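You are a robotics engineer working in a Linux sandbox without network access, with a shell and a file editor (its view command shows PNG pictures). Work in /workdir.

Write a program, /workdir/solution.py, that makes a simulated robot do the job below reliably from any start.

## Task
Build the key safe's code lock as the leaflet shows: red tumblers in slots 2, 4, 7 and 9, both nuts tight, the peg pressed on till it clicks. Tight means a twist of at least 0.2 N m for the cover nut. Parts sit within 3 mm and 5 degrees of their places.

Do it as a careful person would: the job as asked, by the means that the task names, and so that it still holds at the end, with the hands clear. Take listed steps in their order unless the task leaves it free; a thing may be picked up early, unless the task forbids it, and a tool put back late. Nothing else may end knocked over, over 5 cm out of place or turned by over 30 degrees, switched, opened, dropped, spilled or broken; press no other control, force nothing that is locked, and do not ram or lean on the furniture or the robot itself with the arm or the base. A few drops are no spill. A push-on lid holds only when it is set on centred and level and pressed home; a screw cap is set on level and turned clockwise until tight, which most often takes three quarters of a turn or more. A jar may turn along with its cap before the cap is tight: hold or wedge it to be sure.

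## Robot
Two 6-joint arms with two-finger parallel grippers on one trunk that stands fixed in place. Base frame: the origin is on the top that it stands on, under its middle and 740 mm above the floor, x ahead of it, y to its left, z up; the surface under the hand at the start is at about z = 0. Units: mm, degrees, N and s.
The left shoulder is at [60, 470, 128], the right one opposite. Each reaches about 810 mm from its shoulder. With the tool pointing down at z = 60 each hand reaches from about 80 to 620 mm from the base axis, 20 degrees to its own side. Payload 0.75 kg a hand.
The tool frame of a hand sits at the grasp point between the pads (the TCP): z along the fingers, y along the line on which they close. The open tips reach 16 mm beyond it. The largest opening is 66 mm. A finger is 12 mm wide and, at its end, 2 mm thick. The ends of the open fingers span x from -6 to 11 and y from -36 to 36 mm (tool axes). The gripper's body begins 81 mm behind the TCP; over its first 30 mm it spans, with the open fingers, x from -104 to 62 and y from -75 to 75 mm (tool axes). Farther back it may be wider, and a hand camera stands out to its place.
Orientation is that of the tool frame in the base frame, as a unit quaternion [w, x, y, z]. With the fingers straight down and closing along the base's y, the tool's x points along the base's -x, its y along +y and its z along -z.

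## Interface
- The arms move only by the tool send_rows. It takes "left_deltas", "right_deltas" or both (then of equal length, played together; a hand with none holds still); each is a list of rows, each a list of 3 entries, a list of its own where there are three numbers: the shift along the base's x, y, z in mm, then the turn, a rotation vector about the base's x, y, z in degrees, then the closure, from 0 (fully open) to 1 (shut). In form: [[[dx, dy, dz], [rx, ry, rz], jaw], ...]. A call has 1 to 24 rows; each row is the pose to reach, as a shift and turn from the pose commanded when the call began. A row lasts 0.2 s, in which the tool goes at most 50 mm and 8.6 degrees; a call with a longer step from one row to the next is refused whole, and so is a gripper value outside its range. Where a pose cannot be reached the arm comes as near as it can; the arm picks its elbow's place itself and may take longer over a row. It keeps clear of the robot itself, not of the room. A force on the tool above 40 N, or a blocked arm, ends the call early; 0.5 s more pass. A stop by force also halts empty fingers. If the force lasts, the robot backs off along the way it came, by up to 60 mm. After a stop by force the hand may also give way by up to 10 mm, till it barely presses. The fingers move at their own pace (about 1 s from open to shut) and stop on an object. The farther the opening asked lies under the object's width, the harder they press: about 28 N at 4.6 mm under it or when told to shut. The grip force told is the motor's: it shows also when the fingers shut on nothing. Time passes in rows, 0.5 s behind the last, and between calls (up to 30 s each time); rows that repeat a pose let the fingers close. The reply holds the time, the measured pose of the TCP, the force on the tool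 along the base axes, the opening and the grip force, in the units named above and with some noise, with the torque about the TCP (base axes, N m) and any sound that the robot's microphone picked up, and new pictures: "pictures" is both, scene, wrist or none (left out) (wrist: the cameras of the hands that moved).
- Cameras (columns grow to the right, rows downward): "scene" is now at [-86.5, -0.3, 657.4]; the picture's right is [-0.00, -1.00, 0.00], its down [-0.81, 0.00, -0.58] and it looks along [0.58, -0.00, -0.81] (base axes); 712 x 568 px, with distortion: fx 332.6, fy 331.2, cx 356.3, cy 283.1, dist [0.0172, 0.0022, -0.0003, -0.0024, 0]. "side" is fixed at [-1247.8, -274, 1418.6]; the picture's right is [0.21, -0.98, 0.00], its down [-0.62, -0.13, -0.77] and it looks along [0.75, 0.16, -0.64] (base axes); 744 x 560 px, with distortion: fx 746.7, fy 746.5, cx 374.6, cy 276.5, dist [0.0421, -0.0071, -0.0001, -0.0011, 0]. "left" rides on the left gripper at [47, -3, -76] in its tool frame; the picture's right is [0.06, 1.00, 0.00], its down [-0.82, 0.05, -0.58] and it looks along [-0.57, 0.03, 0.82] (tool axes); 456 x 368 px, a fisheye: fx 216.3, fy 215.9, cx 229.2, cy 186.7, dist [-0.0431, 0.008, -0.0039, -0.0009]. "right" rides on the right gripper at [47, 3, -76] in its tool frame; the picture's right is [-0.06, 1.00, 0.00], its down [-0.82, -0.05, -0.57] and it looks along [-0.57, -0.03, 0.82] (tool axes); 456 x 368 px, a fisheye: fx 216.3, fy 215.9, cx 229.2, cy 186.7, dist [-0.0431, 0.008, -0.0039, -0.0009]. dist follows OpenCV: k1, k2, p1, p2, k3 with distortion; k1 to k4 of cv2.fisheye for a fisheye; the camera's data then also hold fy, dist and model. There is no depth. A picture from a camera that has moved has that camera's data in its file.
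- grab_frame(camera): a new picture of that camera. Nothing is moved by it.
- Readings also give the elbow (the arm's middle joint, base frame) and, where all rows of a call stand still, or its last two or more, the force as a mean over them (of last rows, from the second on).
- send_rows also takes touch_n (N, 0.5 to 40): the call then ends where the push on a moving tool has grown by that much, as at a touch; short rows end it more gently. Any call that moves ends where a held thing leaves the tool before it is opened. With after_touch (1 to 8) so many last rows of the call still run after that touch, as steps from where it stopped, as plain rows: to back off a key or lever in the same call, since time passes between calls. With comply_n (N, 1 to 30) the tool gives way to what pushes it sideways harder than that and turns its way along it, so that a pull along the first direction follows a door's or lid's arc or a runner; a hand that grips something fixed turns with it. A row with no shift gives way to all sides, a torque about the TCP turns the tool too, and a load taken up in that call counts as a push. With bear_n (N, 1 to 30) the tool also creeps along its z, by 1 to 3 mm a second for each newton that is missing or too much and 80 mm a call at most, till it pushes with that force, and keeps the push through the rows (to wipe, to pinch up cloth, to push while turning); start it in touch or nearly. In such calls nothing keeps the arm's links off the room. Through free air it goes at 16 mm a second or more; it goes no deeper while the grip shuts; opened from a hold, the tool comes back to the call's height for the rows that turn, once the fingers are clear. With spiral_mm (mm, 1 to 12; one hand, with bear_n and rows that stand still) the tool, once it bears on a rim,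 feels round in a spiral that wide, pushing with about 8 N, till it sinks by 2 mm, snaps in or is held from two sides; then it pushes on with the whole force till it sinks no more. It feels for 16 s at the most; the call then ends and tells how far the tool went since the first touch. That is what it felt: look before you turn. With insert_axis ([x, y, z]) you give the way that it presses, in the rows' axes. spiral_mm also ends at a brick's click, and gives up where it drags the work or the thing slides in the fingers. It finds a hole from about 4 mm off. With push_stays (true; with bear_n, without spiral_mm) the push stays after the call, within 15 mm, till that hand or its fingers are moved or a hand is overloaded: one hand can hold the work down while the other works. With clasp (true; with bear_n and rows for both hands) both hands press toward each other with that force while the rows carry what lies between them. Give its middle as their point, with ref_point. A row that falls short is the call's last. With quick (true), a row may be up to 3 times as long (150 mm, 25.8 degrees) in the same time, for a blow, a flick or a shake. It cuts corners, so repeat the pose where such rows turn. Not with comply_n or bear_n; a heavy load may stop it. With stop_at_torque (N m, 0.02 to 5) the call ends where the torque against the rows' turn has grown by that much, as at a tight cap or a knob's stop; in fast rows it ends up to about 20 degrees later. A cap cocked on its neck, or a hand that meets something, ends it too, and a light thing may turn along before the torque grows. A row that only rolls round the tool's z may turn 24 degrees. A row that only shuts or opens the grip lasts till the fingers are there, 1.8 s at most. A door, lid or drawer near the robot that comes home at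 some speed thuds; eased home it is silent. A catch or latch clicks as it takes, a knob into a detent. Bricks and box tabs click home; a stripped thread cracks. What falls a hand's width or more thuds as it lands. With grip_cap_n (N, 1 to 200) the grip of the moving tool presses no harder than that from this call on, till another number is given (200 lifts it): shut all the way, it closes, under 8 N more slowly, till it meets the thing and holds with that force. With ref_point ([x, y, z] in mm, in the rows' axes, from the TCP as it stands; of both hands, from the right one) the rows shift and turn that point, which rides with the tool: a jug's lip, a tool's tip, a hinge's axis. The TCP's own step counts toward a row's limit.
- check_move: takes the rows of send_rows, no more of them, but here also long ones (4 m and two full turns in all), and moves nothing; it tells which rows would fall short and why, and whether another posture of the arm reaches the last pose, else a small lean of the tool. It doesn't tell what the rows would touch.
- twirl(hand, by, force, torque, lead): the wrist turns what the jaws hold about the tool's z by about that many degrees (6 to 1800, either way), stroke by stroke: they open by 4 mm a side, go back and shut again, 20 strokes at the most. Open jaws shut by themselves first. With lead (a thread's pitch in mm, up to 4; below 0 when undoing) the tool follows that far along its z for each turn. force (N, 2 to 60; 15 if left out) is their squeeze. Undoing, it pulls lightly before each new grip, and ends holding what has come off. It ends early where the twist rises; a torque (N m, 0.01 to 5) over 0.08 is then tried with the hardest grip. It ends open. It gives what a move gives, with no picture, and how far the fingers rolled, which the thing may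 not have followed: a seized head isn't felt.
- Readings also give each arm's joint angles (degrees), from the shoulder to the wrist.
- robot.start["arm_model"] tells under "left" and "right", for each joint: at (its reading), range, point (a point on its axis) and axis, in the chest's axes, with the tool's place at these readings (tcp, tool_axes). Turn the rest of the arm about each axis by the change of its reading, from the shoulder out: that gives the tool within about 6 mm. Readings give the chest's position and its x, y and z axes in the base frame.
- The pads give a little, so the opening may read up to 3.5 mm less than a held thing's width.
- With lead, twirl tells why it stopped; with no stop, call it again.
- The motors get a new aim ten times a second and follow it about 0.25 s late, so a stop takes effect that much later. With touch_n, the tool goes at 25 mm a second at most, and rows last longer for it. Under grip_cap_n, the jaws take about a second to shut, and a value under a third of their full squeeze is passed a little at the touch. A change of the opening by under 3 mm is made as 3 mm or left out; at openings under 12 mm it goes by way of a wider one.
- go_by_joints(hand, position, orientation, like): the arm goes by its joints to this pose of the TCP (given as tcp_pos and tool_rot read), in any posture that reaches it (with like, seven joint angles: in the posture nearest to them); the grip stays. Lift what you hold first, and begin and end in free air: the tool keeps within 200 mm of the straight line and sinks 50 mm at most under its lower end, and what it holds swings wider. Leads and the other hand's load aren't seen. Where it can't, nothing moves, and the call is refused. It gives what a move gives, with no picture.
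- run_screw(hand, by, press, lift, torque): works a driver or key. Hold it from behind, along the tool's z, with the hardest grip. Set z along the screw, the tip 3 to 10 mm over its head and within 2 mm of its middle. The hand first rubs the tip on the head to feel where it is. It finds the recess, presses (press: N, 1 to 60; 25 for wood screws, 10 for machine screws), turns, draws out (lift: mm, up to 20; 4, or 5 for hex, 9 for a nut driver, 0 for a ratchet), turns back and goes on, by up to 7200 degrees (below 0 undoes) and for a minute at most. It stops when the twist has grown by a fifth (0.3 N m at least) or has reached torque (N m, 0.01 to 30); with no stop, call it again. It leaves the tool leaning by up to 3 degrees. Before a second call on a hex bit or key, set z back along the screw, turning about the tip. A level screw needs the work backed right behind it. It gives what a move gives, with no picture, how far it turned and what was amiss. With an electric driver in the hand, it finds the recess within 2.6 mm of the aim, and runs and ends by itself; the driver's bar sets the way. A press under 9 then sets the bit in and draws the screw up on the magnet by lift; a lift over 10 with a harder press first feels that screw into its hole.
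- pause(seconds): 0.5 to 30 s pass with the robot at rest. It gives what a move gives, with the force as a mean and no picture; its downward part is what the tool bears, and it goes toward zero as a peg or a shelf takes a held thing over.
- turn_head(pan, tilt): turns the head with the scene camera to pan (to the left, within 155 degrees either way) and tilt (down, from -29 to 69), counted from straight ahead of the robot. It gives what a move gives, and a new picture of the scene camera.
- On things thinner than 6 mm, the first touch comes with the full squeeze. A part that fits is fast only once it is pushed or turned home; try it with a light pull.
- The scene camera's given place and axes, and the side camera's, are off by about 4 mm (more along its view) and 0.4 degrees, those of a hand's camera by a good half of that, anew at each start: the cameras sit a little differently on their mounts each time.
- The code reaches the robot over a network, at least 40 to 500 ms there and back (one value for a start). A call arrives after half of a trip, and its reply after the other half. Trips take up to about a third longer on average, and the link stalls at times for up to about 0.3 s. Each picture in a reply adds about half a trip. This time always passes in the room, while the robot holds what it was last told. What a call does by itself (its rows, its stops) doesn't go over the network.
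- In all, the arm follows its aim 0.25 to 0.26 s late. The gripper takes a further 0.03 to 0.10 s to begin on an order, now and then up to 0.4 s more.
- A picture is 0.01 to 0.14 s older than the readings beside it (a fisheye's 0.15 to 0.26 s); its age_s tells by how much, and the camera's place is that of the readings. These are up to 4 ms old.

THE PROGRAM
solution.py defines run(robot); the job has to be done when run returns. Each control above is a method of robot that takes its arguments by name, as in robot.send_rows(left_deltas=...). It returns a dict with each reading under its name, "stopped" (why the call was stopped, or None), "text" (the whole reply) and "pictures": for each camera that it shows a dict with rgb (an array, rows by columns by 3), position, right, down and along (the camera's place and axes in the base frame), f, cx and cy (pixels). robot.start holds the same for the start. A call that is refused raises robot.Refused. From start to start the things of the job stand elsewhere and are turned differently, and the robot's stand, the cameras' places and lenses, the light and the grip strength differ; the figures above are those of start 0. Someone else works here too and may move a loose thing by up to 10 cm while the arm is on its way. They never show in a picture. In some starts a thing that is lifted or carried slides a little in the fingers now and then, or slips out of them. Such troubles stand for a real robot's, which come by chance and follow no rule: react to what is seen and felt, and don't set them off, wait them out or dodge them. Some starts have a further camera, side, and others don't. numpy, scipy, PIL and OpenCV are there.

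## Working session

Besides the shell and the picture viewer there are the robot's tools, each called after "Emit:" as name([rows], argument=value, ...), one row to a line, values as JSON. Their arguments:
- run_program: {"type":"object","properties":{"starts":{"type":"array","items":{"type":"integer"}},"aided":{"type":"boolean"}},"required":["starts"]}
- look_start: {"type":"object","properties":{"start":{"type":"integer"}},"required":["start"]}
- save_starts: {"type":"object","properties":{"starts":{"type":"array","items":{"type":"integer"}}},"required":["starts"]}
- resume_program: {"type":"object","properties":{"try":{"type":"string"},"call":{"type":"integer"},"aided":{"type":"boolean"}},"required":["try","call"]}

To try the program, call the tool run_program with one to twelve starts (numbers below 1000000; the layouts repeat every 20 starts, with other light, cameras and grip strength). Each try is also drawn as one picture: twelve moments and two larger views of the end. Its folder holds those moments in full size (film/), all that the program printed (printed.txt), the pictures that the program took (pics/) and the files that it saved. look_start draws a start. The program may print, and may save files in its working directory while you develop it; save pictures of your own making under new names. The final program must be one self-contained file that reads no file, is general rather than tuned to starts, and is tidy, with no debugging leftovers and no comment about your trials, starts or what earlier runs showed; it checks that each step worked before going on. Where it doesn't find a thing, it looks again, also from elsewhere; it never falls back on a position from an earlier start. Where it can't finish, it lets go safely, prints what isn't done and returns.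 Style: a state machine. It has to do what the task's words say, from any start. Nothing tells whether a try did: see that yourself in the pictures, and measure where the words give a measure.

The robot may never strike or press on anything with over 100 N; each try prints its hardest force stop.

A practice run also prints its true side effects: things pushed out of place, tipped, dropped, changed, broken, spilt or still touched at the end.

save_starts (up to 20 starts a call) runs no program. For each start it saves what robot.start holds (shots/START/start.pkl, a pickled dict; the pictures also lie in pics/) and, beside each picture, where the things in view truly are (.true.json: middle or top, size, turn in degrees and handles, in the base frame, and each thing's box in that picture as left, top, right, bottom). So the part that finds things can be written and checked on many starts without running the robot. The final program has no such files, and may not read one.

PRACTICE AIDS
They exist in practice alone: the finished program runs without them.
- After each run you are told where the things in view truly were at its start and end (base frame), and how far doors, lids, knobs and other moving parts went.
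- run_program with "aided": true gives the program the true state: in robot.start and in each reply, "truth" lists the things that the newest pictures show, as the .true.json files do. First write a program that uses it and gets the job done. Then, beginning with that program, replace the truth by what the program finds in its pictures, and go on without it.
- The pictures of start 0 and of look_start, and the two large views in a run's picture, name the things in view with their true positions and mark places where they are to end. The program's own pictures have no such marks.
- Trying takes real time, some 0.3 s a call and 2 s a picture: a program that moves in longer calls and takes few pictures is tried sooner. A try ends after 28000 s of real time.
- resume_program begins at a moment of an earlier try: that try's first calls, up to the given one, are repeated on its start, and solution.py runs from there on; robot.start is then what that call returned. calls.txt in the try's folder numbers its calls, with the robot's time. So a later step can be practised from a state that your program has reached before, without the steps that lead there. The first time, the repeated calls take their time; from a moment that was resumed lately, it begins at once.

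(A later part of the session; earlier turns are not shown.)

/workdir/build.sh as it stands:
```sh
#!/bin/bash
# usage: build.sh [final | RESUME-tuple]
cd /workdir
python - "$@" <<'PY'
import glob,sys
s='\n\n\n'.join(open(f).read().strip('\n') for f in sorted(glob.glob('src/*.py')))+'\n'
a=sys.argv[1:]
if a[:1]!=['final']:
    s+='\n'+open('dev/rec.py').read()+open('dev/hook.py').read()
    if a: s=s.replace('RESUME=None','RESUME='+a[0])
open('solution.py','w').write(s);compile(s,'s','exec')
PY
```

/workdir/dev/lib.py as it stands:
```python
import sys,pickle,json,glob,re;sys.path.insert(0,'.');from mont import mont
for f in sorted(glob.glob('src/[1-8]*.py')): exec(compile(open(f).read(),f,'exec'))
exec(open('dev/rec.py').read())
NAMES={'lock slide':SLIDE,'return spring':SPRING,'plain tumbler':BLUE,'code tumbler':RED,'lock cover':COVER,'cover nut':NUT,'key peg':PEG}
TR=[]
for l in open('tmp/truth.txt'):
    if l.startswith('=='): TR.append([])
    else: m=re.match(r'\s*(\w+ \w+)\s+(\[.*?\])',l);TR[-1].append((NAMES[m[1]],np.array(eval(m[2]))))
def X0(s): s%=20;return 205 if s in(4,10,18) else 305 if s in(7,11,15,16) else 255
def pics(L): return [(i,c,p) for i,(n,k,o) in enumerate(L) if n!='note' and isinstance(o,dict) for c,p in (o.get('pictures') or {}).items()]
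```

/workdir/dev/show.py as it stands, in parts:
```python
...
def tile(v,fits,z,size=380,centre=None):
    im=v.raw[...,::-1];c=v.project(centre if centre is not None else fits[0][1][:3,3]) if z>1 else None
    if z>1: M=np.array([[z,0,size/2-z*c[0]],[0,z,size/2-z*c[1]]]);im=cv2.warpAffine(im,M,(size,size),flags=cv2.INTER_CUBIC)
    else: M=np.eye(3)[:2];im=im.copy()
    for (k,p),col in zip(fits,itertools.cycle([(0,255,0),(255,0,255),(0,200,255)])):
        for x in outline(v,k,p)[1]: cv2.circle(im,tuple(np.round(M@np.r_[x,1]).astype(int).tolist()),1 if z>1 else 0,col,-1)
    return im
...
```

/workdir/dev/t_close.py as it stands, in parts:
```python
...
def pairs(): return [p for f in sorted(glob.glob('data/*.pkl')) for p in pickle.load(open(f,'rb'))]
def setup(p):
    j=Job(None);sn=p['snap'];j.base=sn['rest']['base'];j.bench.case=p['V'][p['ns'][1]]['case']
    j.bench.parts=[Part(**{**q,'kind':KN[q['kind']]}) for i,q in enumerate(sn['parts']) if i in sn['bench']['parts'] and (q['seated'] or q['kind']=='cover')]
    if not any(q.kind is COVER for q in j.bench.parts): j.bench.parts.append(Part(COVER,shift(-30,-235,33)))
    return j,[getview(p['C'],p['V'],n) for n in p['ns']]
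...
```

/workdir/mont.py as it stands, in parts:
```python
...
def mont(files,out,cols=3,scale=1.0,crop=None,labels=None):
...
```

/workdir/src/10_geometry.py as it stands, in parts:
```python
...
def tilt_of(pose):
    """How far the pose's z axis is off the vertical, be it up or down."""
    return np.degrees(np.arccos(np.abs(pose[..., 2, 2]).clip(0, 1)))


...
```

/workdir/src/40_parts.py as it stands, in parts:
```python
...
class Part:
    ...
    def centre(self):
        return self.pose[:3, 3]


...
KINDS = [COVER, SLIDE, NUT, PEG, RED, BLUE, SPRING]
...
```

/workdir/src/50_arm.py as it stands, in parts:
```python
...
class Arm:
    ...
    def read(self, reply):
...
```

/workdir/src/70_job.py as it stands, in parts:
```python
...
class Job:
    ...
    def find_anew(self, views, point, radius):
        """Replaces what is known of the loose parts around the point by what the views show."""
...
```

```bash
cd /workdir && cat dev/rec.py dev/hook.py; cat dev/sum.sh dev/t.sh dev/ed.py; cat dev/t_close.py
```

```text
import pickle, time, traceback
np.set_printoptions(precision=2,suppress=True,linewidth=200,formatter={'float':lambda x:'%g'%round(x+0.0,2)})
def _pack(o):
    if not isinstance(o,dict) or not o.get('pictures'): return o
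    return {**o,'pictures':{c:{**p,'rgb':cv2.imencode('.png',np.asarray(p['rgb']),[16,1])[1]} for c,p in o['pictures'].items()}}
def unpack(p): return p if p['rgb'].ndim==3 else {**p,'rgb':cv2.imdecode(p['rgb'],1)}
class Rec:
    def __init__(s,r,resume=None): s.r=r;s.start=r.start;s.Refused=r.Refused;s.f=open('log.pkl','wb');s.n=resume[1] if resume else 0;s.clock=0;s.truth=r.start.get('truth') or [];s.dump('start',{},{**s.start,'n':s.n})
    def dump(s,n,k,o): pickle.dump((n,k,_pack(o)),s.f);s.f.flush()
    def note(s,tag,**k): s.dump('note',tag,k)
    def __getattr__(s,n):
        def f(**k):
            s.n+=1
            try: o=getattr(s.r,n)(**k)
            except s.Refused as e: s.dump(n,k,str(e));raise
            s.clock=o.get('clock',s.clock)
            if o.get('pictures'): s.truth=o.get('truth') or []
            s.dump(n,k,{**o,'n':s.n});return o
        return f
def extra(o):
    return ' | '.join(l for l in o['text'].split('\n') if not l.startswith(('clock','left_','right_','chest','head pan','left joints allow','right joints allow','stops so far','hardest press')))
def load(d):
    out=[];f=open(d+'/log.pkl','rb')
    while 1:
        try: out.append(pickle.load(f))
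        except Exception: return out
_N={'lock slide':SLIDE,'return spring':SPRING,'plain tumbler':BLUE,'code tumbler':RED,'lock cover':COVER,'cover nut':NUT,'key peg':PEG}
class _P(pickle.Pickler):
    def persistent_id(s,o):
        if isinstance(o,Kind): return o.name
        if isinstance(o,Rec): return 'robot'
class _U(pickle.Unpickler):
    def persistent_load(s,n): return s.robot if n=='robot' else [k for k in KINDS if k.name==n][0]
def _snap(job):
    parts=list({id(p):p for p in job.bench.parts+[job.part]+[s.part for s in job.steps]+job.blanks if p}.values())
    ix=lambda p:None if p is None else [id(x) for x in parts].index(id(p))
    t=job.transfer
    return dict(parts=[{**vars(p),'kind':p.kind.name} for p in parts],bench={**vars(job.bench),'parts':[ix(p) for p in job.bench.parts]},
      steps=[(ix(s.part),s.done,s.attempts) for s in job.steps],arms=[{k:v for k,v in vars(a).items() if k not in('robot','reply','picture')} for a in job.arms],
      part=ix(job.part),blanks=[ix(p) for p in job.blanks],transfer=t and {**vars(t),'arm':job.arms.index(t.arm),'part':None},
      rest={k:v for k,v in vars(job).items() if k not in('robot','bench','steps','arms','part','blanks','transfer')})
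def _restore(job,d,reply=None):
    parts=[Part(**{**p,'kind':[k for k in KINDS if k.name==p['kind']][0]}) for p in d['parts']];g=lambda i:None if i is None else parts[i]
    vars(job.bench).update(d['bench']);job.bench.parts=[g(i) for i in d['bench']['parts']]
    for s,(p,dn,at) in zip(job.steps,d['steps']): s.part,s.done,s.attempts=g(p),dn,at
    job.arms=[]
    for a in d['arms']:
        arm=Arm.__new__(Arm);vars(arm).update(a);arm.robot=job.robot;arm.reply=reply;arm.picture=None;job.arms.append(arm)
    job.part=g(d['part']);job.blanks=[g(i) for i in d['blanks']];vars(job).update(d['rest'])
    t=d['transfer'];job.transfer=t and Transfer(**{**t,'arm':job.arms[t['arm']],'part':job.part})
RESUME=None
def run(robot):
    global refine,print
    import builtins
    R=Rec(robot,RESUME);job=Job(R);F=open('trace.txt','w');T={'truth':[],'x0':None}
    def say(*a): builtins.print(*a,file=F,flush=True)
    print=lambda *a:say('!!',*a)
    def truth(kind,c):
        tr=R.truth
        import os;s=int(os.getcwd().split('start')[1].split('_')[0])%20;T['x0']=np.array([205 if s in(4,10,18) else 305 if s in(7,11,15,16) else 255,0,0])
        m=[t for t in tr if _N.get(t['name']) is kind]
        if not m or T['x0'] is None: return ''
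        t=min(m,key=lambda t:norm(t['centre']-T['x0']-c));return f"err{(c-(t['centre']-T['x0'])).round(1)} tt{t['tilt']}"
    f1=lambda x:np.round(x,1)
    def wrap(cls,name,after=None,before=None):
        f=getattr(cls,name)
        def g(s,*a,**k):
            if before: before(s,*a)
            r=f(s,*a,**k)
            if after: after(s,r,*a)
            return r
        setattr(cls,name,g)
    if RESUME:
        def wake(s):
            d=[o for n,k,o in load('/workdir/runs/'+RESUME[0]) if n=='note' and k=='state' and o['n']==RESUME[1]][0]
            _restore(s,d['snap'],robot.start);T['x0']=d['x0'];return State[RESUME[2] if len(RESUME)>2 else d['state']]
        Job.wake=wake
    for st in list(State)[:-1]:
        def before(s,st=st):
            R.note('state',state=st.name,n=R.n,snap=_snap(s),x0=T['x0']);t=s.transfer
            x=''
            if eval(open('/workdir/dev/stop.txt').read(),dict(t=R.clock,job=s,state=st.name)): raise KeyboardInterrupt
            if st is State.INSPECT: x=f'{s.part.kind.name} {f1(s.part.centre)}'
            if st is State.PICK: x=f'{t.arm.side} w{t.width} o{t.opening} c{t.cost:.1f} tilt {tilt_of(s.part.pose@t.grasp):.0f}/{tilt_of(t.goal@t.grasp):.0f} {"seat" if t.to_seat else "stage"} pad{f1(carry(t.grasp,PAD)[0])}'
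            say(f'{st.name} #{R.n} t{R.clock:.0f} [{s.step.name if s.step else ""}]',x)
        wrap(Job,st.name.lower(),before=before)
    def looked(a,v,b):
        R.note('view',n=R.n,side=a.side,pose=v.pose,clear=np.packbits(v.clear),case=b.case,tool=a.tool());v.n=R.n
    wrap(Arm,'look',looked)
    def reg0(b,v,*a): T['g']=v.pose.copy()
    def reg(b,r,v,*a):
        d=gap(T['g'],v.pose);p=norm(carry(v.pose,[0,0,110])-carry(T['g'],[0,0,110]))
        if r is None or p>1.5: say(f'  reg #{R.n}','NONE' if r is None else f'{p:.1f} {f1(d)}')
    wrap(Bench,'register',reg,reg0)
    wrap(Job,'find_anew',lambda s,r,*a:[say(f'  found #{R.n} {p.kind.name} {f1(p.centre)} t{tilt_of(p.pose):.0f} s{p.score:.2f}',truth(p.kind,p.centre)) for p in r])
    r0=refine
    def refine(views,kind,pose,*a):
        import sys
        p,sc=r0(views,kind,pose,*a);who=sys._getframe(1).f_code.co_name
        if who!='match':
            R.note('fit',who=who,views=[getattr(v,'n',0) for v in views],kind=kind.name,guess=pose,pose=p,score=sc);T.setdefault('sc',[]).append(sc)
            if who!='watch_load': say(f'  {who} #{R.n} d{f1(gap(pose,p))} s{sc:.2f}',truth(kind,p[:3,3]))
        return p,sc
    def watched(s,r):
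        say(f'  load #{R.n} h{f1(gap(inv(s.transfer.grasp),s.held))} s{T["sc"][-2]:.2f}/{T["sc"][-1]:.2f} o{s.transfer.arm.opening} seat{f1(gap(s.seat_pose(),s.part.pose)[:3])}',truth(s.part.kind,s.part.centre))
    wrap(Job,'watch_load',watched)
    wrap(Job,'lower',lambda s,r,pose,a,b,c:say(f'  lower {"+" if r<b+2 else "-"} {f1(gap(s.seat_pose() if s.transfer.to_seat else pose,s.transfer.arm.tool()@s.held)[:3])} F{s.transfer.arm.reply[s.transfer.arm.side+"_contact_force"]}'))
    wrap(Arm,'push',lambda a,r,n:say(f'  push {n} tip{f1(carry(a.tool(),TIP)[0])} F{a.reply[a.side+"_contact_force"]} {extra(a.reply)}'))
    wrap(Arm,'roll',lambda a,r,n,*x:n!=-STROKE and say(f'  roll {n} {r} q{a.q[5]:.1f} M{a.reply[a.side+"_moment"][2]} o{a.opening}'))
    try: job.run()
    except KeyboardInterrupt: say('STOPPED')
    except Exception: say(traceback.format_exc());builtins.print(traceback.format_exc()[-500:])
    builtins.print('done',sum(s.done for s in job.steps),'calls',R.n,'attempts',[s.attempts for s in job.steps])
for d in /workdir/runs/$1_*; do echo "== ${d##*/} $(grep -E '^[A-Z]+ #' $d/trace.txt | tail -1)"; grep -E 'lower|^PICK|^!!|^SEARCH|Error|^SET_DOWN|^SCREW|^TIGHTEN|^PRESS' $d/trace.txt | awk '/^PICK/{match($0,/\[[^]]*\]/);n=substr($0,RSTART+1,RLENGTH-2);sub(/tumbler /,"t",n);match($0,/\] [lr]/);printf " %s%s%s:",n,substr($0,RSTART+2,1),$2} /lower/{printf "%s", $2} /^SET_DOWN/{printf "v"} /^(SEARCH|SCREW|TIGHTEN|PRESS)/{printf " %s%s",$1,$2} /^!!|Error/{printf " {%s}",substr($0,4,70)}' | cut -c1-1500; echo; done
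t () 
{ 
    awk -v a=$2 -v b=$3 '{if(match($0,/#[0-9]+/)){n=substr($0,RSTART+1,RLENGTH-1)+0}} n>=a&&n<=b' runs/$1/trace.txt | cut -c1-140
}
import glob
def sub(f,*pairs):
    p=f if '/' in f else glob.glob(f'/workdir/src/{f}*')[0];s=open(p).read()
    for a,b in zip(pairs[::2],pairs[1::2]):
        if '…' in a:
            x,y=a.split('…');assert s.count(x)==1,(s.count(x),x);i=s.index(x);j=s.index(y,i+len(x));s=s[:i]+b+s[j:]
        else: assert s.count(a)==1,(s.count(a),a);s=s.replace(a,b)
    open(p,'w').write(s)
# t_close.py COLOUR [v]: find_parts on stored pairs
exec(open('dev/show.py').read())
import multiprocessing as mp;cv2.setNumThreads(1)
def pairs(): return [p for f in sorted(glob.glob('data/*.pkl')) for p in pickle.load(open(f,'rb'))]
def setup(p):
    j=Job(None);sn=p['snap'];j.base=sn['rest']['base'];j.bench.case=p['V'][p['ns'][1]]['case']
    j.bench.parts=[Part(**{**q,'kind':KN[q['kind']]}) for i,q in enumerate(sn['parts']) if i in sn['bench']['parts'] and (q['seated'] or q['kind']=='cover')]
    if not any(q.kind is COVER for q in j.bench.parts): j.bench.parts.append(Part(COVER,shift(-30,-235,33)))
    return j,[getview(p['C'],p['V'],n) for n in p['ns']]
def one(p):
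    j,vs=setup(p);ks=[k for k in KINDS if k.colour==col];j.missing_kinds=lambda:ks;out=[];rad=75
    if col=='black':
        rad=130
        for s in j.steps[:12]: s.done=True
    f=j.find_anew(vs,p['point'],rad)
    for k,c,yaw,tilt in p['truth']:
        if KN[k].colour!=col or any(q.seated and norm(q.centre-c)<4 for q in j.bench.parts): continue
        m=[q for q in f if norm(q.centre-c)<14];d=norm((c-p['point'])[:2]);tag=f"{p['run']} {p['ns'][0]} {k} {c} tt{tilt}"
        if m:
            q=min(m,key=lambda q:norm(q.centre-c));f.remove(q);t=angle_between(q.pose[:3,2],[0,0,1]);te=min(abs(t-tilt),abs(180-t-tilt) if q.kind.reversible else 999);e=norm(q.centre-c)
            out.append(('near' if d<25 else 'far',e if q.kind.name==k else 99,te,q.score,q.exact,tag+f' -> {q.kind.name} e{(q.centre-c).round(1)} t{t:.0f} s{q.score:.2f}'))
        elif d<25: out.append(('miss',0,0,0,0,tag))
    return out+[('false',0,0,q.score,q.exact,f"{p['run']} {p['ns'][0]} {q.kind.name} {q.centre.round()} t{tilt_of(q.pose):.0f} s{q.score:.2f}") for q in f]
if sys.argv[0].endswith('t_close.py'):
    col=sys.argv[1];P=[p for p in pairs() if col=='steel' and (not p['snap']['steps'][1][1] or 'all' in sys.argv) or col!='steel' and any(KN[t[0]].colour==col and norm((t[1]-p['point'])[:2])<25 for t in p['truth'])];t0=time.time()
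    R=sum(mp.Pool(2).map(one,P),[]);N=[r for r in R if r[0]=='near'];bad=[r for r in N if r[1]>1.6 or r[2]>6 or not r[4]]
    print(len(P),'pairs',round(time.time()-t0),'s; near',len(N),'bad',len(bad),'err',np.percentile([r[1] for r in N],[50,90]),'score',np.percentile([r[3] for r in N],[10,50]),'miss',sum(r[0]=='miss' for r in R),'false',sum(r[0]=='false' for r in R),'false exact',sum(r[0]=='false' and r[4] for r in R))
    for r in (bad+[r for r in R if r[0]=='miss' or r[0]=='false' and r[4]])[:14]: print(' ',r[0],r[5])
```

```bash
cd /workdir && ./build.sh "('024_start2',317)" && cat dev/stop.txt && grep -n "SCREW" runs/024_start2/trace.txt | head; sed -n 315,320p runs/024_start2/calls.txt; cat dev/show.py
```

```text
t>2000
290:SCREW #317 t577 [left nut] 
315 572.4 s send_rows
316 574.1 s send_rows
317 576.9 s send_rows
318 581.5 s send_rows
319 582.8 s send_rows
320 584.2 s send_rows
# usage: show.py RUN n n n ... [z=zoom] [c=cols] [raw]
exec(open('dev/lib.py').read())
def rundir(r): return glob.glob('runs/'+r.replace('/','_start'))[0]
def index(r):
    L=load(rundir(r));C={o['n']:(n,k,o) for n,k,o in L if n!='note' and isinstance(o,dict)}
    V={o['n']:o for n,k,o in L if n=='note' and k=='view'};F=[o for n,k,o in L if n=='note' and k=='fit'];S=[o for n,k,o in L if n=='note' and k=='state']
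    return C,V,F,S
KN={k.name:k for k in KINDS}
def getview(C,V,n):
    v=View(unpack(C[n][2]['pictures'][V[n]['side']]));v.pose=V[n]['pose'];v.clear=np.unpackbits(V[n]['clear'])[:v.clear.size].reshape(v.clear.shape);v.raw=unpack(C[n][2]['pictures'][V[n]['side']])['rgb'];v.n=n;return add_cues(v)
def tile(v,fits,z,size=380,centre=None):
    im=v.raw[...,::-1];c=v.project(centre if centre is not None else fits[0][1][:3,3]) if z>1 else None
    if z>1: M=np.array([[z,0,size/2-z*c[0]],[0,z,size/2-z*c[1]]]);im=cv2.warpAffine(im,M,(size,size),flags=cv2.INTER_CUBIC)
    else: M=np.eye(3)[:2];im=im.copy()
    for (k,p),col in zip(fits,itertools.cycle([(0,255,0),(255,0,255),(0,200,255)])):
        for x in outline(v,k,p)[1]: cv2.circle(im,tuple(np.round(M@np.r_[x,1]).astype(int).tolist()),1 if z>1 else 0,col,-1)
    return im
if __name__=='__main__' and sys.argv[0].endswith('show.py'):
    a=sys.argv[2:];z=float(([x[2:] for x in a if x[:2]=='z=']or[1])[0]);cols=int(([x[2:] for x in a if x[:2]=='c=']or[3])[0]);ims=[];lab=[];r=sys.argv[1];C,V,F,S=index(r)
    for x in a:
        if '/' in x: r=x;C,V,F,S=index(x)
        if not x.isdigit(): continue
        n=int(x);lab.append(f'{r} {n}')
        if n not in V: ims.append(unpack(list(C[n][2]['pictures'].values())[0])['rgb'][...,::-1].copy());continue
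        fits=[(KN[f['kind']],f['pose']) for f in F if n in f['views']];ctr=None
        if not fits:
            s=([s for s in S if s['n']>=n]or S[-1:])[0]['snap'];fits=[(KN[s['parts'][i]['kind']],s['parts'][i]['pose']) for i in s['bench']['parts']]
            s=[s for s in S if s['n']<n][-1]['snap'];ctr=s['parts'][s['part']]['pose'][:3,3]
        v=getview(C,V,n);ims.append(tile(v,[] if 'raw' in a else fits,z,centre=ctr if ctr is not None else fits[0][1][:3,3]))
    mont(ims,'tmp/a.png',cols,labels=lab)
```

Emit:
resume_program(try="024_start2", call=317, aided=true)

```text
start 2: the program ran to its end; ended at 991 s after 226 calls; force stops 0; side effects: none; picture: runs/026_start2/film.png
truly, at the start (base frame, mm): lock slide middle [441.0, -54.0, 24.0], turned 72.0 degrees; return spring middle [373.0, 162.0, 25.0], turned -113.0 degrees; plain tumbler middle [259.0, 267.0, 26.0], turned -180.0 degrees; code tumbler middle [397.0, 239.0, 26.0], turned -178.0 degrees; plain tumbler middle [191.0, 344.0, 26.0], turned 134.0 degrees; code tumbler middle [142.0, 125.0, 26.0], turned 51.0 degrees; plain tumbler middle [324.0, 152.0, 26.0], turned -85.0 degrees; plain tumbler middle [173.0, 13.0, 26.0], turned -75.0 degrees; code tumbler middle [360.0, 227.0, 26.0], turned 21.0 degrees; plain tumbler middle [202.0, 119.0, 26.0], turned -4.0 degrees; code tumbler middle [162.0, 272.0, 26.0], turned -51.0 degrees; plain tumbler middle [348.0, 273.0, 26.0], turned 68.0 degrees; lock cover middle [225.0, -235.0, 33.0], turned -90.0 degrees; cover nut middle [336.0, 39.0, 19.0], turned 106.0 degrees; cover nut middle [390.0, -272.0, 19.0], turned -97.0 degrees; key peg middle [303.0, -125.0, 21.0], turned 2.0 degrees
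truly, at the end (base frame, mm): lock cover middle [254.0, 0.0, 66.0], turned -90.0 degrees; cover nut middle [255.0, 83.0, 64.0], turned 56.0 degrees; cover nut middle [255.0, -83.0, 64.0], turned -104.0 degrees; key peg middle [254.0, -1.0, 85.0], turned 0.0 degrees; letter box door of flat 7 middle [212.0, -596.0, 267.0], turned to 0.0 degrees (shut 0.0, open 88.0)
truly, parts that move: letter box door of flat 7 turns from 0 (shut) to 88 (open) degrees: 0 at the start, 0 to 0 on the way, 0 at the end; letter flap of flat 7 turns from 0 (shut) to 80 (open) degrees: -0 at the start, -0 to -0 on the way, -0 at the end; letter box door of flat 5 turns from 0 (shut) to 88 (open) degrees: 0 at the start, 0 to 0 on the way, 0 at the end; letter flap of flat 5 turns from 0 (shut) to 80 (open) degrees: -0 at the start, -0 to -0 on the way, -0 at the end
done 16 calls 543 attempts [1, 1, 1, 1, 1, 1, 1, 1, 1, 1, 1, 1, 1, 1, 2, 1]
```

```bash
cd /workdir && cut -c1-170 runs/026_start2/trace.txt
```

```text
WAKE #317 t0 [slide] 
SCREW #317 t0 [left nut] 
  follow_nut #319 d[-0.3 0.1 1.1 -0.1 -0.3 0] s0.64 err[-0.3 -0.4 0.3] tt0
  push 2 tip[-0.7 79.1 66.6] F[0.5, -0.5, 1.7] 
  roll 150.0 True q149.3 M0.12 o24.1
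  follow_nut #325 d[-0.5 0 -0.5 -0.1 -0.4 0] s0.69 err[-0.5 -0.4 0.5] tt0
  push 2 tip[-1.1 78.6 66.8] F[0.2, -0.7, 3.6] 
  roll 150.0 True q148.9 M0.16 o24.1
  follow_nut #331 d[-0.5 0 -0.8 -0.2 -0.5 0.1] s0.67 err[-0.6 -0.4 0.7] tt0
  push 2 tip[-0.7 78.7 65.5] F[-2.3, 4.3, 3.0] 
  roll 150.0 True q148.9 M0.1 o24.1
  follow_nut #337 d[-0.4 0 -0.9 -0.2 -0.6 0] s0.62 err[-0.4 -0.4 0.8] tt0
  push 2 tip[-0.9 77.9 65.2] F[0.8, -1.0, 5.4] 
  roll 150.0 True q149.1 M0.09 o24.1
  follow_nut #343 d[-0.3 0 -0.8 -0.1 -0.3 0] s0.64 err[-0.4 -0.4 0.1] tt0
  push 2 tip[-0.9 77.4 65.2] F[1.1, -2.1, 5.5] 
  roll 150.0 True q149.0 M0.13 o24.1
  follow_nut #349 d[-0.5 0 -0.8 -0.1 -0.8 0] s0.66 err[-0.5 -0.4 0.2] tt0
  push 2 tip[-0.7 78.7 62.6] F[0.4, -0.2, 4.5] 
  roll 150.0 True q149.1 M0.12 o24.1
  follow_nut #355 d[-0.6 0 -1.1 -0.2 -0.9 0] s0.61 err[-0.7 -0.4 0.2] tt0
  push 2 tip[-0.8 79.4 62.9] F[0.7, -0.9, 2.0] 
  roll 150.0 True q149.2 M0.15 o24.1
  follow_nut #362 d[-0.4 0.1 -0.5 -0.4 -0.8 0.1] s0.62 err[-0.4 -0.3 0.6] tt0
  push 2 tip[-0.7 78.6 60.3] F[1.6, -2.1, 5.1] 
  roll 150.0 False q-80.2 M-0.28 o24.1
TIGHTEN #368 t691 [left nut] 
  push 15.0 tip[-31.4 -59.9 57.3] F[-0.7, 0.8, 15.2] 
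  roll -35 True q-35.2 M0.11 o36.1
  roll -31 True q-31.5 M0.21 o24.9
  roll -27 True q-27.8 M0.22 o24.6
  roll -23 True q-23.6 M0.18 o24.4
  roll -19 True q-19.7 M0.31 o24.4
  roll -15 True q-16.3 M0.37 o24.4
  roll -11 True q-12.5 M0.45 o24.4
SURVEY #394 t723 [right nut] 
CHOOSE #396 t726 [right nut] 
INSPECT #396 t726 [right nut] nut [43.1 -126.6 25.2]
  found #398 peg [48.2 -127.1 21] t86 s0.89 err[0.2 -0.1 0] tt94
CHOOSE #398 t732 [right nut] 
INSPECT #398 t732 [right nut] nut [132 -271.7 25.2]
  found #400 nut [135.7 -272.2 18.8] t0 s0.70 err[0.7 -0.2 -0.2] tt0
PLAN #400 t738 [right nut] 
PICK #400 t738 [right nut] right w26 o40 c0.1 tilt 0/0 seat pad[0 0 1]
  follow_part #401 d[-0.4 0 0 0 0 1.6] s0.76 err[0.3 -0.3 -0.2] tt0
  follow_part #402 d[-0.3 -0.1 0 0 0.1 -3.2] s0.77 err[0 -0.4 -0.2] tt0
  load #404 h[0.6 -0.1 -0.1 0 0.4 0] s0.88/0.92 o24.6 seat[135.8 -186.8 -21.1] err[-0.1 0.6 -0.1] tt0
SEAT #404 t746 [right nut] 
  load #405 h[-0.1 -0.3 1.6 0 -13.2 -0.1] s0.62/0.78 o24.6 seat[2.7 0.8 29.8] err[0.6 0.2 -1.2] tt1
  load #406 h[0.1 -0.3 1.6 0 -13.5 -0.2] s0.83/0.83 o24.6 seat[0.5 -0.3 18.4] err[0.2 0.1 -2.6] tt13
  load #407 h[0.1 -0.4 1.8 0.1 -13.2 -0.1] s0.80/0.79 o24.6 seat[1.2 0.4 12.8] err[-0.1 -0.2 -2.2] tt13
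  lower + [1.1 1.2 3.4] F[1.6, 1.3, 1.9]
  lower + [1.1 1 0.5] F[0.8, 3.1, 3.2]
  load #411 h[0 -0.2 1.6 0.1 -12.9 -0.3] s0.77/0.74 o24.6 seat[0.8 1.2 0.7] err[0.5 0.7 -2.3] tt12
CHECK #413 t757 [right nut] 
  check #415 d[0.2 0 -0.4 -0.2 -0.3 -0.3] s0.74 err[-0.1 -0.5 -0.4] tt0
SCREW #415 t761 [right nut] 
  follow_nut #418 d[0 -0.1 0 -0.1 0 0.2] s0.69 err[0 -0.5 -0.3] tt0
  push 2 tip[2.9 -81.2 65.2] F[-0.9, 1.1, 5.4] 
  roll 150.0 True q149.5 M0.08 o24.6
  follow_nut #424 d[0.1 -0.1 -0.4 -0.2 -0.1 0.1] s0.58 err[0.2 -0.5 0.3] tt0
  push 2 tip[3.4 -80.8 66.4] F[1.5, 3.1, 7.8] 
  roll 150.0 True q149.0 M0.13 o24.4
  follow_nut #430 d[0.1 -0.2 -0.8 -0.1 -0.1 0.1] s0.62 err[0.3 -0.6 0.5] tt0
  push 2 tip[4.2 -80.6 65.1] F[-0.2, 1.9, 7.2] 
  roll 150.0 True q149.0 M0.13 o24.1
  follow_nut #436 d[-0.1 0.2 -0.5 -0.2 -0.2 0] s0.64 err[0.2 -0.2 0.1] tt0
  push 2 tip[4.2 -81.2 65.1] F[0.7, 4.0, 8.2] 
  roll 150.0 True q148.8 M0.1 o24.1
  follow_nut #442 d[0.1 -0.1 -1.2 0 -0.1 0.1] s0.62 err[0.4 -0.5 -0.1] tt0
  push 2 tip[4.3 -80.5 65] F[1.5, 5.5, 6.4] 
  roll 150.0 True q149.3 M0.11 o24.1
  follow_nut #448 d[0.1 -0.2 -0.5 0 -0.1 0] s0.62 err[0.5 -0.6 0.4] tt0
  push 2 tip[4.3 -80.3 63.3] F[1.0, 4.3, 6.9] 
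  roll 150.0 True q149.3 M0.14 o24.1
  follow_nut #454 d[0 0 -0.7 -0.4 -0.2 -0.1] s0.59 err[0.6 -0.4 0.7] tt0
  push 2 tip[3.9 -80.6 64.6] F[2.9, 5.8, 6.9] 
  roll 150.0 True q149.1 M0.12 o24.1
  follow_nut #461 d[-0.1 0.3 -1.3 -0.3 -0.2 0] s0.61 err[0.6 -0.1 0.4] tt0
  push 2 tip[4.5 -80.4 62.3] F[1.3, 5.6, 8.3] 
  roll 150.0 False q-77.7 M-0.23 o24.1
TIGHTEN #467 t875 [right nut] 
  push 15.0 tip[-29.5 59 56.8] F[-2.3, -1.1, 16.7] 
  roll -35 True q-35.7 M0.09 o36.1
  roll -31 True q-31.9 M0.33 o24.9
  roll -27 True q-28.1 M0.31 o24.9
  roll -23 True q-24.1 M0.35 o24.9
  roll -19 True q-20.1 M0.34 o24.9
  roll -15 True q-15.8 M0.21 o24.6
  roll -11 True q-12.0 M0.21 o24.4
  roll -7 True q-8.1 M0.27 o24.1
  roll -3 True q-4.2 M0.33 o24.1
  roll 1 True q-0.4 M0.41 o24.1
  roll 5 True q3.7 M0.43 o24.1
  roll 9 True q7.7 M0.48 o24.1
SURVEY #503 t916 [peg] 
CHOOSE #505 t920 [peg] 
INSPECT #505 t920 [peg] peg [48.2 -127.1 21]
  found #507 peg [48.4 -126.6 20.9] t86 s0.89 err[0.4 -0.6 -0.1] tt94
PLAN #507 t925 [peg] 
PICK #507 t925 [peg] right w18 o25 c4.1 tilt 54/40 seat pad[0 0 -6]
  reg #508 NONE
  follow_part #508 d[0.9 0.4 -0.3 0 -0.2 -0.1] s0.96 err[1.3 -0.3 -0.4] tt94
  reg #509 NONE
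  follow_part #509 d[-0.4 0 -0.3 0 0.1 0.1] s0.90 err[0.9 -0.2 -0.7] tt94
  reg #511 NONE
  load #511 h[0.4 -0.1 0.2 -0.3 0.2 -0.6] s0.99/0.99 o16.8 seat[49 -127.5 -36.9] err[-0.1 0.2 0.1] tt93
SEAT #511 t936 [peg] 
  load #513 h[1 -0.1 0.2 -0.2 1.5 -0.3] s0.88/0.86 o16.8 seat[0.2 -0.5 25.4] err[0 0.2 -0.6] tt1
  load #514 h[1 -0.2 0.2 0 1.5 0.1] s0.93/0.94 o16.8 seat[1 -1.4 12.7] err[-0.2 0.3 0.7] tt1
  load #515 h[0.9 0 0.2 -0.4 0.9 -0.7] s0.90/0.92 o16.5 seat[1.2 -0.8 8.7] err[0 0 -0.3] tt1
  lower - [1.2 0.9 5.8] F[-0.9, -3.2, 1.5]
  load #517 h[1.1 -0.1 0.2 -0.2 2 -0.2] s0.92/0.92 o16.5 seat[1 0 9.4] err[-0.1 -0.3 -0.6] tt1
  lower - [1.9 0.3 4.4] F[9.0, 9.4, 3.1]
  load #519 h[0.9 0 0.2 -0.3 0.9 -0.5] s0.87/0.89 o16.5 seat[1.2 -0.4 7.3] err[0.2 0.3 -0.7] tt1
  lower - [-0.7 0.1 2.9] F[-2.7, -1.6, 4.2]
  load #522 h[0.8 -0.1 0.1 -0.2 3.2 -0.3] s0.91/0.91 o16.5 seat[1 1 8.7] err[0 -0.3 -1.3] tt2
  lower - [1.6 0.1 3.7] F[7.4, 5.7, 8.6]
  load #525 h[0.9 -0.2 0 0 3.4 0.1] s0.93/0.94 o16.5 seat[-0.7 -0.1 7.2] err[0.3 -0.4 -0.8] tt0
  lower + [-0.8 -0.2 2.3] F[0.9, -1.5, 5.0]
  lower + [-0.8 -0.3 0.6] F[3.8, 2.0, 8.5]
  load #530 h[0.7 -0.2 0 0 4.7 -0.1] s0.91/0.91 o16.5 seat[-0.6 -0.1 1] err[0.4 0.6 -1] tt2
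CHECK #532 t961 [peg] 
  check #535 d[-0.5 -0.2 1 1.9 1.7 1] s0.89 err[0.5 0.6 0] tt2
PRESS #535 t973 [peg] 
  push 6 tip[0.8 0 101] F[1.2, 1.9, 8.9] 
  push 9 tip[0.7 -0.6 97.5] F[-1.4, -1.6, 8.8] heard: snap
SURVEY #542 t987 [] 
FINISH #542 t987 [] 
!! the lock is built
```

View /workdir/runs/026_start2/film.png

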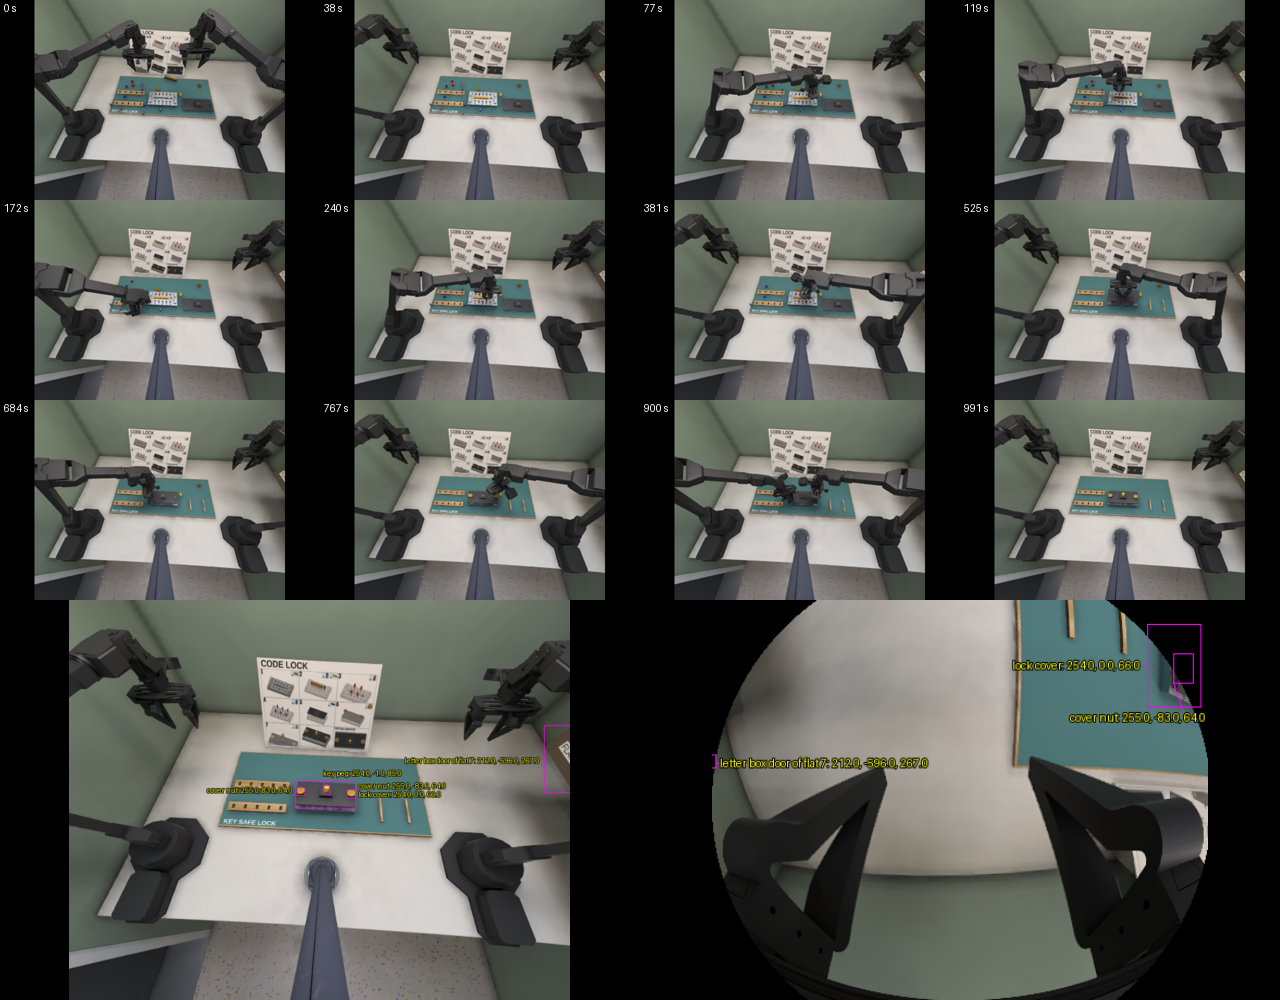

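```bash
cd /workdir && python dev/show.py 026/2 404 405 406 407 411 415 z=3 c=3 && cat dev/lib.py dev/exp_views.py && ls -la data
```

```text
import sys,pickle,json,glob,re;sys.path.insert(0,'.');from mont import mont
for f in sorted(glob.glob('src/[1-8]*.py')): exec(compile(open(f).read(),f,'exec'))
exec(open('dev/rec.py').read())
NAMES={'lock slide':SLIDE,'return spring':SPRING,'plain tumbler':BLUE,'code tumbler':RED,'lock cover':COVER,'cover nut':NUT,'key peg':PEG}
TR=[]
for l in open('tmp/truth.txt'):
    if l.startswith('=='): TR.append([])
    else: m=re.match(r'\s*(\w+ \w+)\s+(\[.*?\])',l);TR[-1].append((NAMES[m[1]],np.array(eval(m[2]))))
def X0(s): s%=20;return 205 if s in(4,10,18) else 305 if s in(7,11,15,16) else 255
def pics(L): return [(i,c,p) for i,(n,k,o) in enumerate(L) if n!='note' and isinstance(o,dict) for c,p in (o.get('pictures') or {}).items()]
# data collection: views of spring (also laid down at various places), brass parts and lying tumblers
def _collect(s):
    import os;R=s.robot;n=int(os.getcwd().split('start')[1]);rng=np.random.default_rng(n);n%=20
    x0=np.array([205 if n in(4,10,18) else 305 if n in(7,11,15,16) else 255,0,0]);tr=R.start['truth']
    def shots(c,k):
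        vs=[]
        for i in range(k):
            R.note('pair',n=R.n,point=c);vs+=s.views_of(c,65,vs)
    for t in tr:
        if _N[t['name']] in(SPRING,PEG,NUT,SLIDE) or t['tilt'] and t['centre'][2]<10: shots(t['centre']-x0,2 if _N[t['name']] in(SPRING,PEG) else 1)
    t=[t for t in tr if t['name']=='return spring'][0]
    if t['tilt']==0:
        shots(t['centre']-x0,1);t=[t for t in R.truth if t['name']=='return spring'][0]
        if t['tilt']==0:
            s.bench.parts=[p for p in s.bench.parts if p.kind is not SPRING];s.part=p=Part(SPRING,shift(*(t['centre']-x0)),1,True);s.bench.parts.append(p)
            spots=[(-140,150,7),(100,380,7),(-98,290,19),(-140,-120,7),(120,-380,7),(28,37,44),(-30,-170,31),(45,250,28.3)];spots=spots[n%8:]+spots[:n%8]
            for sp in spots:
                if distances([b for q in s.bench.parts if q is not p and q.kind is not COVER for b in moved(q.pose,q.kind.boxes)],np.array(sp,float)).min()<22: continue
                goals=np.array([shift(*sp)@turn(Z,y)@ON_SIDE@m for y in rng.uniform(0,360,6) for m in SPRING.symmetries])
                pl=[complete(picks(a,p,s.obstacles(p),2.5),goals,np.zeros(len(goals)),s.obstacles(p)[1:],.7) for a in s.arms];pl=[x for x in pl if x]
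                if pl:
                    s.transfer=min(pl,key=lambda x:x.cost);Job.follow_part=lambda s,v:0;s.pick();s.set_down();shots(np.array(sp,float),3);break
    for a in s.arms: s.park(a)
    R.grab_frame(camera='scene')
    return State.END
Job.choose=_collect
total 115508
drwxr-xr-x  2 agent agent     4096 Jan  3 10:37 .
drwxr-xr-x 11 agent agent     4096 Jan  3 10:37 ..
-rw-r--r--  1 agent agent  1702931 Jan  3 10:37 022_start0.pkl
-rw-r--r--  1 agent agent  1683813 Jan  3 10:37 023_start0.pkl
-rw-r--r--  1 agent agent  6269956 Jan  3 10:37 023_start1.pkl
-rw-r--r--  1 agent agent  8599994 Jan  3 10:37 023_start2.pkl
-rw-r--r--  1 agent agent  7491693 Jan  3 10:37 023_start3.pkl
-rw-r--r--  1 agent agent  8176370 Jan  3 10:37 024_start0.pkl
-rw-r--r--  1 agent agent  8587958 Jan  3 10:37 024_start2.pkl
-rw-r--r--  1 agent agent 10180022 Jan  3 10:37 024_start3.pkl
-rw-r--r--  1 agent agent  7991151 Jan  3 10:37 024_start5.pkl
-rw-r--r--  1 agent agent  4936702 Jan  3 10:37 025_start10.pkl
-rw-r--r--  1 agent agent  4181768 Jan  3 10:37 025_start11.pkl
-rw-r--r--  1 agent agent  5212066 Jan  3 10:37 025_start13.pkl
-rw-r--r--  1 agent agent  5071090 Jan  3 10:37 025_start14.pkl
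-rw-r--r--  1 agent agent  4172481 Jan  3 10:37 025_start15.pkl
-rw-r--r--  1 agent agent  5659895 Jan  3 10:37 025_start17.pkl
-rw-r--r--  1 agent agent  3158313 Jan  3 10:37 025_start18.pkl
-rw-r--r--  1 agent agent  4526477 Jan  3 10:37 025_start4.pkl
-rw-r--r--  1 agent agent  4830997 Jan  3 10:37 025_start6.pkl
-rw-r--r--  1 agent agent  4535817 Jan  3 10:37 025_start7.pkl
-rw-r--r--  1 agent agent  5346114 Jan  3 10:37 025_start8.pkl
-rw-r--r--  1 agent agent  5907667 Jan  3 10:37 025_start9.pkl
```

View /workdir/tmp/a.png

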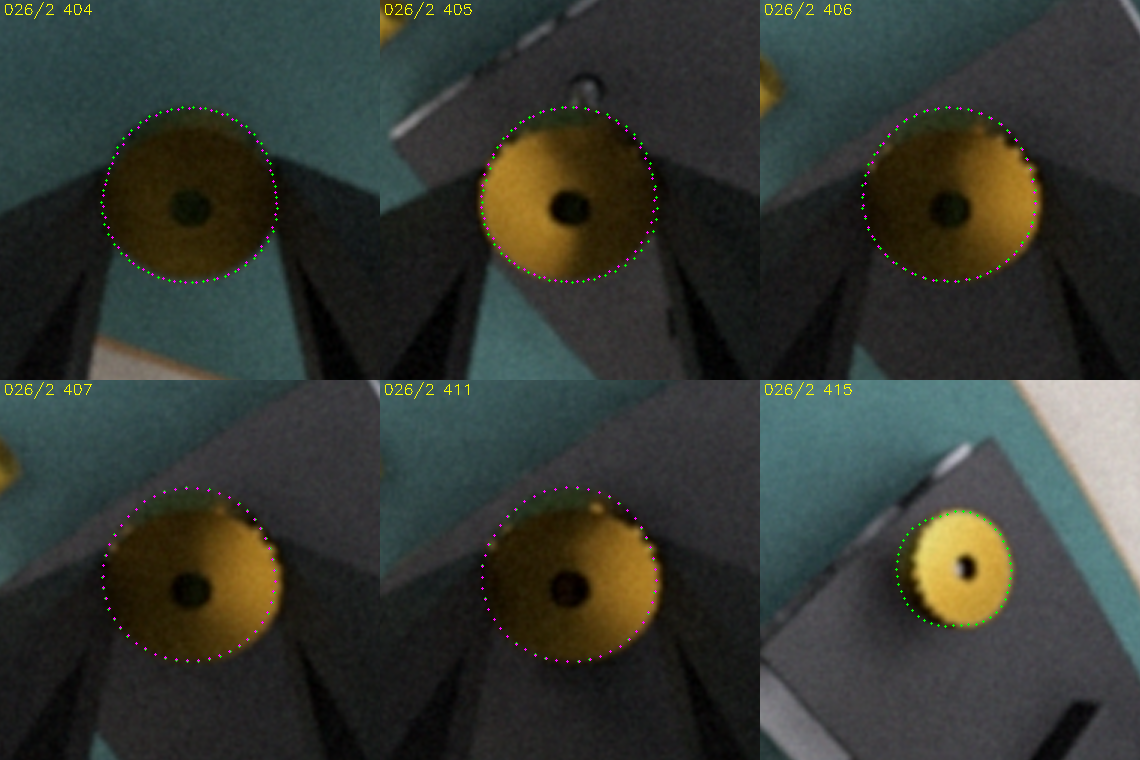

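```bash
cd /workdir && cat dev/mkset.py && python dev/mkset.py 026; python dev/t_close.py yellow
```

```text
# mkset.py RUNGLOB... : stores view pairs with truth in data/
exec(open('dev/show.py').read())
import os;os.makedirs('data',exist_ok=True)
for d in sorted(sum([glob.glob(f'runs/{a}_*') for a in sys.argv[1:]],[])):
    r=d[5:].replace('_start','/');s=int(r.split('/')[1]);L=load(d);C,V,F,S=index(r);out=[];x0=np.array([X0(s),0,0])
    marks=[(o['n'],o['point']) for n,k,o in L if n=='note' and k=='pair']+[(o['n'],o['snap']['parts'][o['snap']['part']]['pose'][:3,3]) for o in S if o['state']=='INSPECT']
    for n,pt in marks:
        ns=[m for m in V if m>n][:2]
        if len(ns)<2 or not C[ns[0]][2].get('truth'): continue
        T={}
        for m in ns:
            for t in C[m][2]['truth']:
                if t['name'] in NAMES: T[(t['name'],*np.round(np.array(t['centre'])/6))]=(NAMES[t['name']].name,t['centre']-x0,t['yaw'],t['tilt'])
        sn=[o for o in S if o['n']<=n][-1]['snap']
        out.append(dict(run=r,ns=ns,point=np.array(pt),truth=list(T.values()),snap=sn,C={m:(0,0,{'pictures':{V[m]['side']:C[m][2]['pictures'][V[m]['side']]}}) for m in ns},V={m:V[m] for m in ns}))
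    pickle.dump(out,open(f'data/{d[5:]}.pkl','wb'));print(r,len(out),end='; ')
026/2 3; 80 pairs 58 s; near 80 bad 16 err [0.7 3.41] score [0.62 0.77] miss 0 false 2 false exact 0
  near 023/1 6 slide [127 150 24] tt0 -> slide e[1.6 0.7 -6.4] t90 s0.61
  near 023/2 6 slide [186 -54 24] tt0 -> slide e[1.8 -2.2 -1.5] t14 s0.83
  near 023/2 30 slide [0 8 43] tt8 -> slide e[-1.5 -0.1 -0.8] t10 s0.77
  near 023/3 53 slide [153 -22 24] tt0 -> slide e[2.1 -1.3 -2.1] t10 s0.73
  near 024/2 6 slide [186 -54 24] tt0 -> slide e[2.6 -0.6 -2.1] t15 s0.80
  near 024/5 6 slide [127 -124 24] tt0 -> slide e[-0.7 -0.3 -4.1] t90 s0.76
  near 024/5 14 slide [127 -124 24] tt0 -> slide e[-0.6 -0.3 -4.1] t90 s0.78
  near 025/10 15 nut [163 -170 19] tt0 -> nut e[0.4 -0.6 6] t168 s0.78
  near 025/13 6 slide [146 -184 24] tt0 -> slide e[2.5 -2.3 -0.9] t16 s0.76
  near 025/14 20 nut [82 -360 9] tt33 -> nut e[0.3 -2 2.5] t148 s0.58
  near 025/18 15 nut [227 -51 14] tt133 -> nut e[0.8 0.3 -2.3] t124 s0.62
  near 025/18 18 nut [177 -294 19] tt0 -> nut e[0.8 1 5.4] t161 s0.76
  near 025/4 6 slide [93 -10 24] tt0 -> slide e[-2.2 0.3 -0.3] t15 s0.79
  near 025/4 15 nut [48 -339 19] tt0 -> nut e[3.6 2.8 -3] t67 s0.57
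```

```bash
cd /workdir && cat > dev/showpair.py <<'EOF'
# showpair.py COLOUR run:n ... [z=2] [m] [raw]: stored pairs with the present fit; m adds the votes
import sys
A=sys.argv[1:];sys.argv=['x']
exec(open('dev/t_close.py').read())
col=A[0];z=float(([x[2:] for x in A if x[:2]=='z=']or[2])[0]);sz=int(([x[2:] for x in A if x[:2]=='s=']or[300])[0]);P=pairs();ims=[];lab=[]
for a in A[1:]:
    if ':' not in a: continue
    r,n=a.split(':');p=[p for p in P if p['run']==r and p['ns'][0]==int(n)][0]
    j,vs=setup(p);j.missing_kinds=lambda:[k for k in KINDS if k.colour==col]
    if col=='black':
        for s in j.steps[:12]: s.done=True
    f=[] if 'raw' in A else j.find_anew(vs,p['point'],130 if col=='black' else 75)
    print(a,[(q.kind.name,q.centre.round(1),round(float(tilt_of(q.pose))),round(q.score,2)) for q in f])
    for v in vs:
        ims.append(tile(v,[(q.kind,q.pose) for q in f],z,sz,p['point']));lab.append(a)
        if 'm' in A:
            v.raw=np.repeat((v.votes[col]*127+128).astype(np.uint8)[...,None],3,2);ims.append(tile(v,[(q.kind,q.pose) for q in f],z,sz,p['point']));lab.append('')
mont(ims,'tmp/a.png',int(([x[2:] for x in A if x[:2]=='c=']or[4])[0]),labels=lab)
EOF
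python dev/showpair.py yellow 023/1:6 023/2:6 024/5:6 025/13:6 025/4:6 023/3:53 z=1.1 s=320 c=4 raw
```

```text
023/1:6 []
023/2:6 []
024/5:6 []
025/13:6 []
025/4:6 []
023/3:53 []
```

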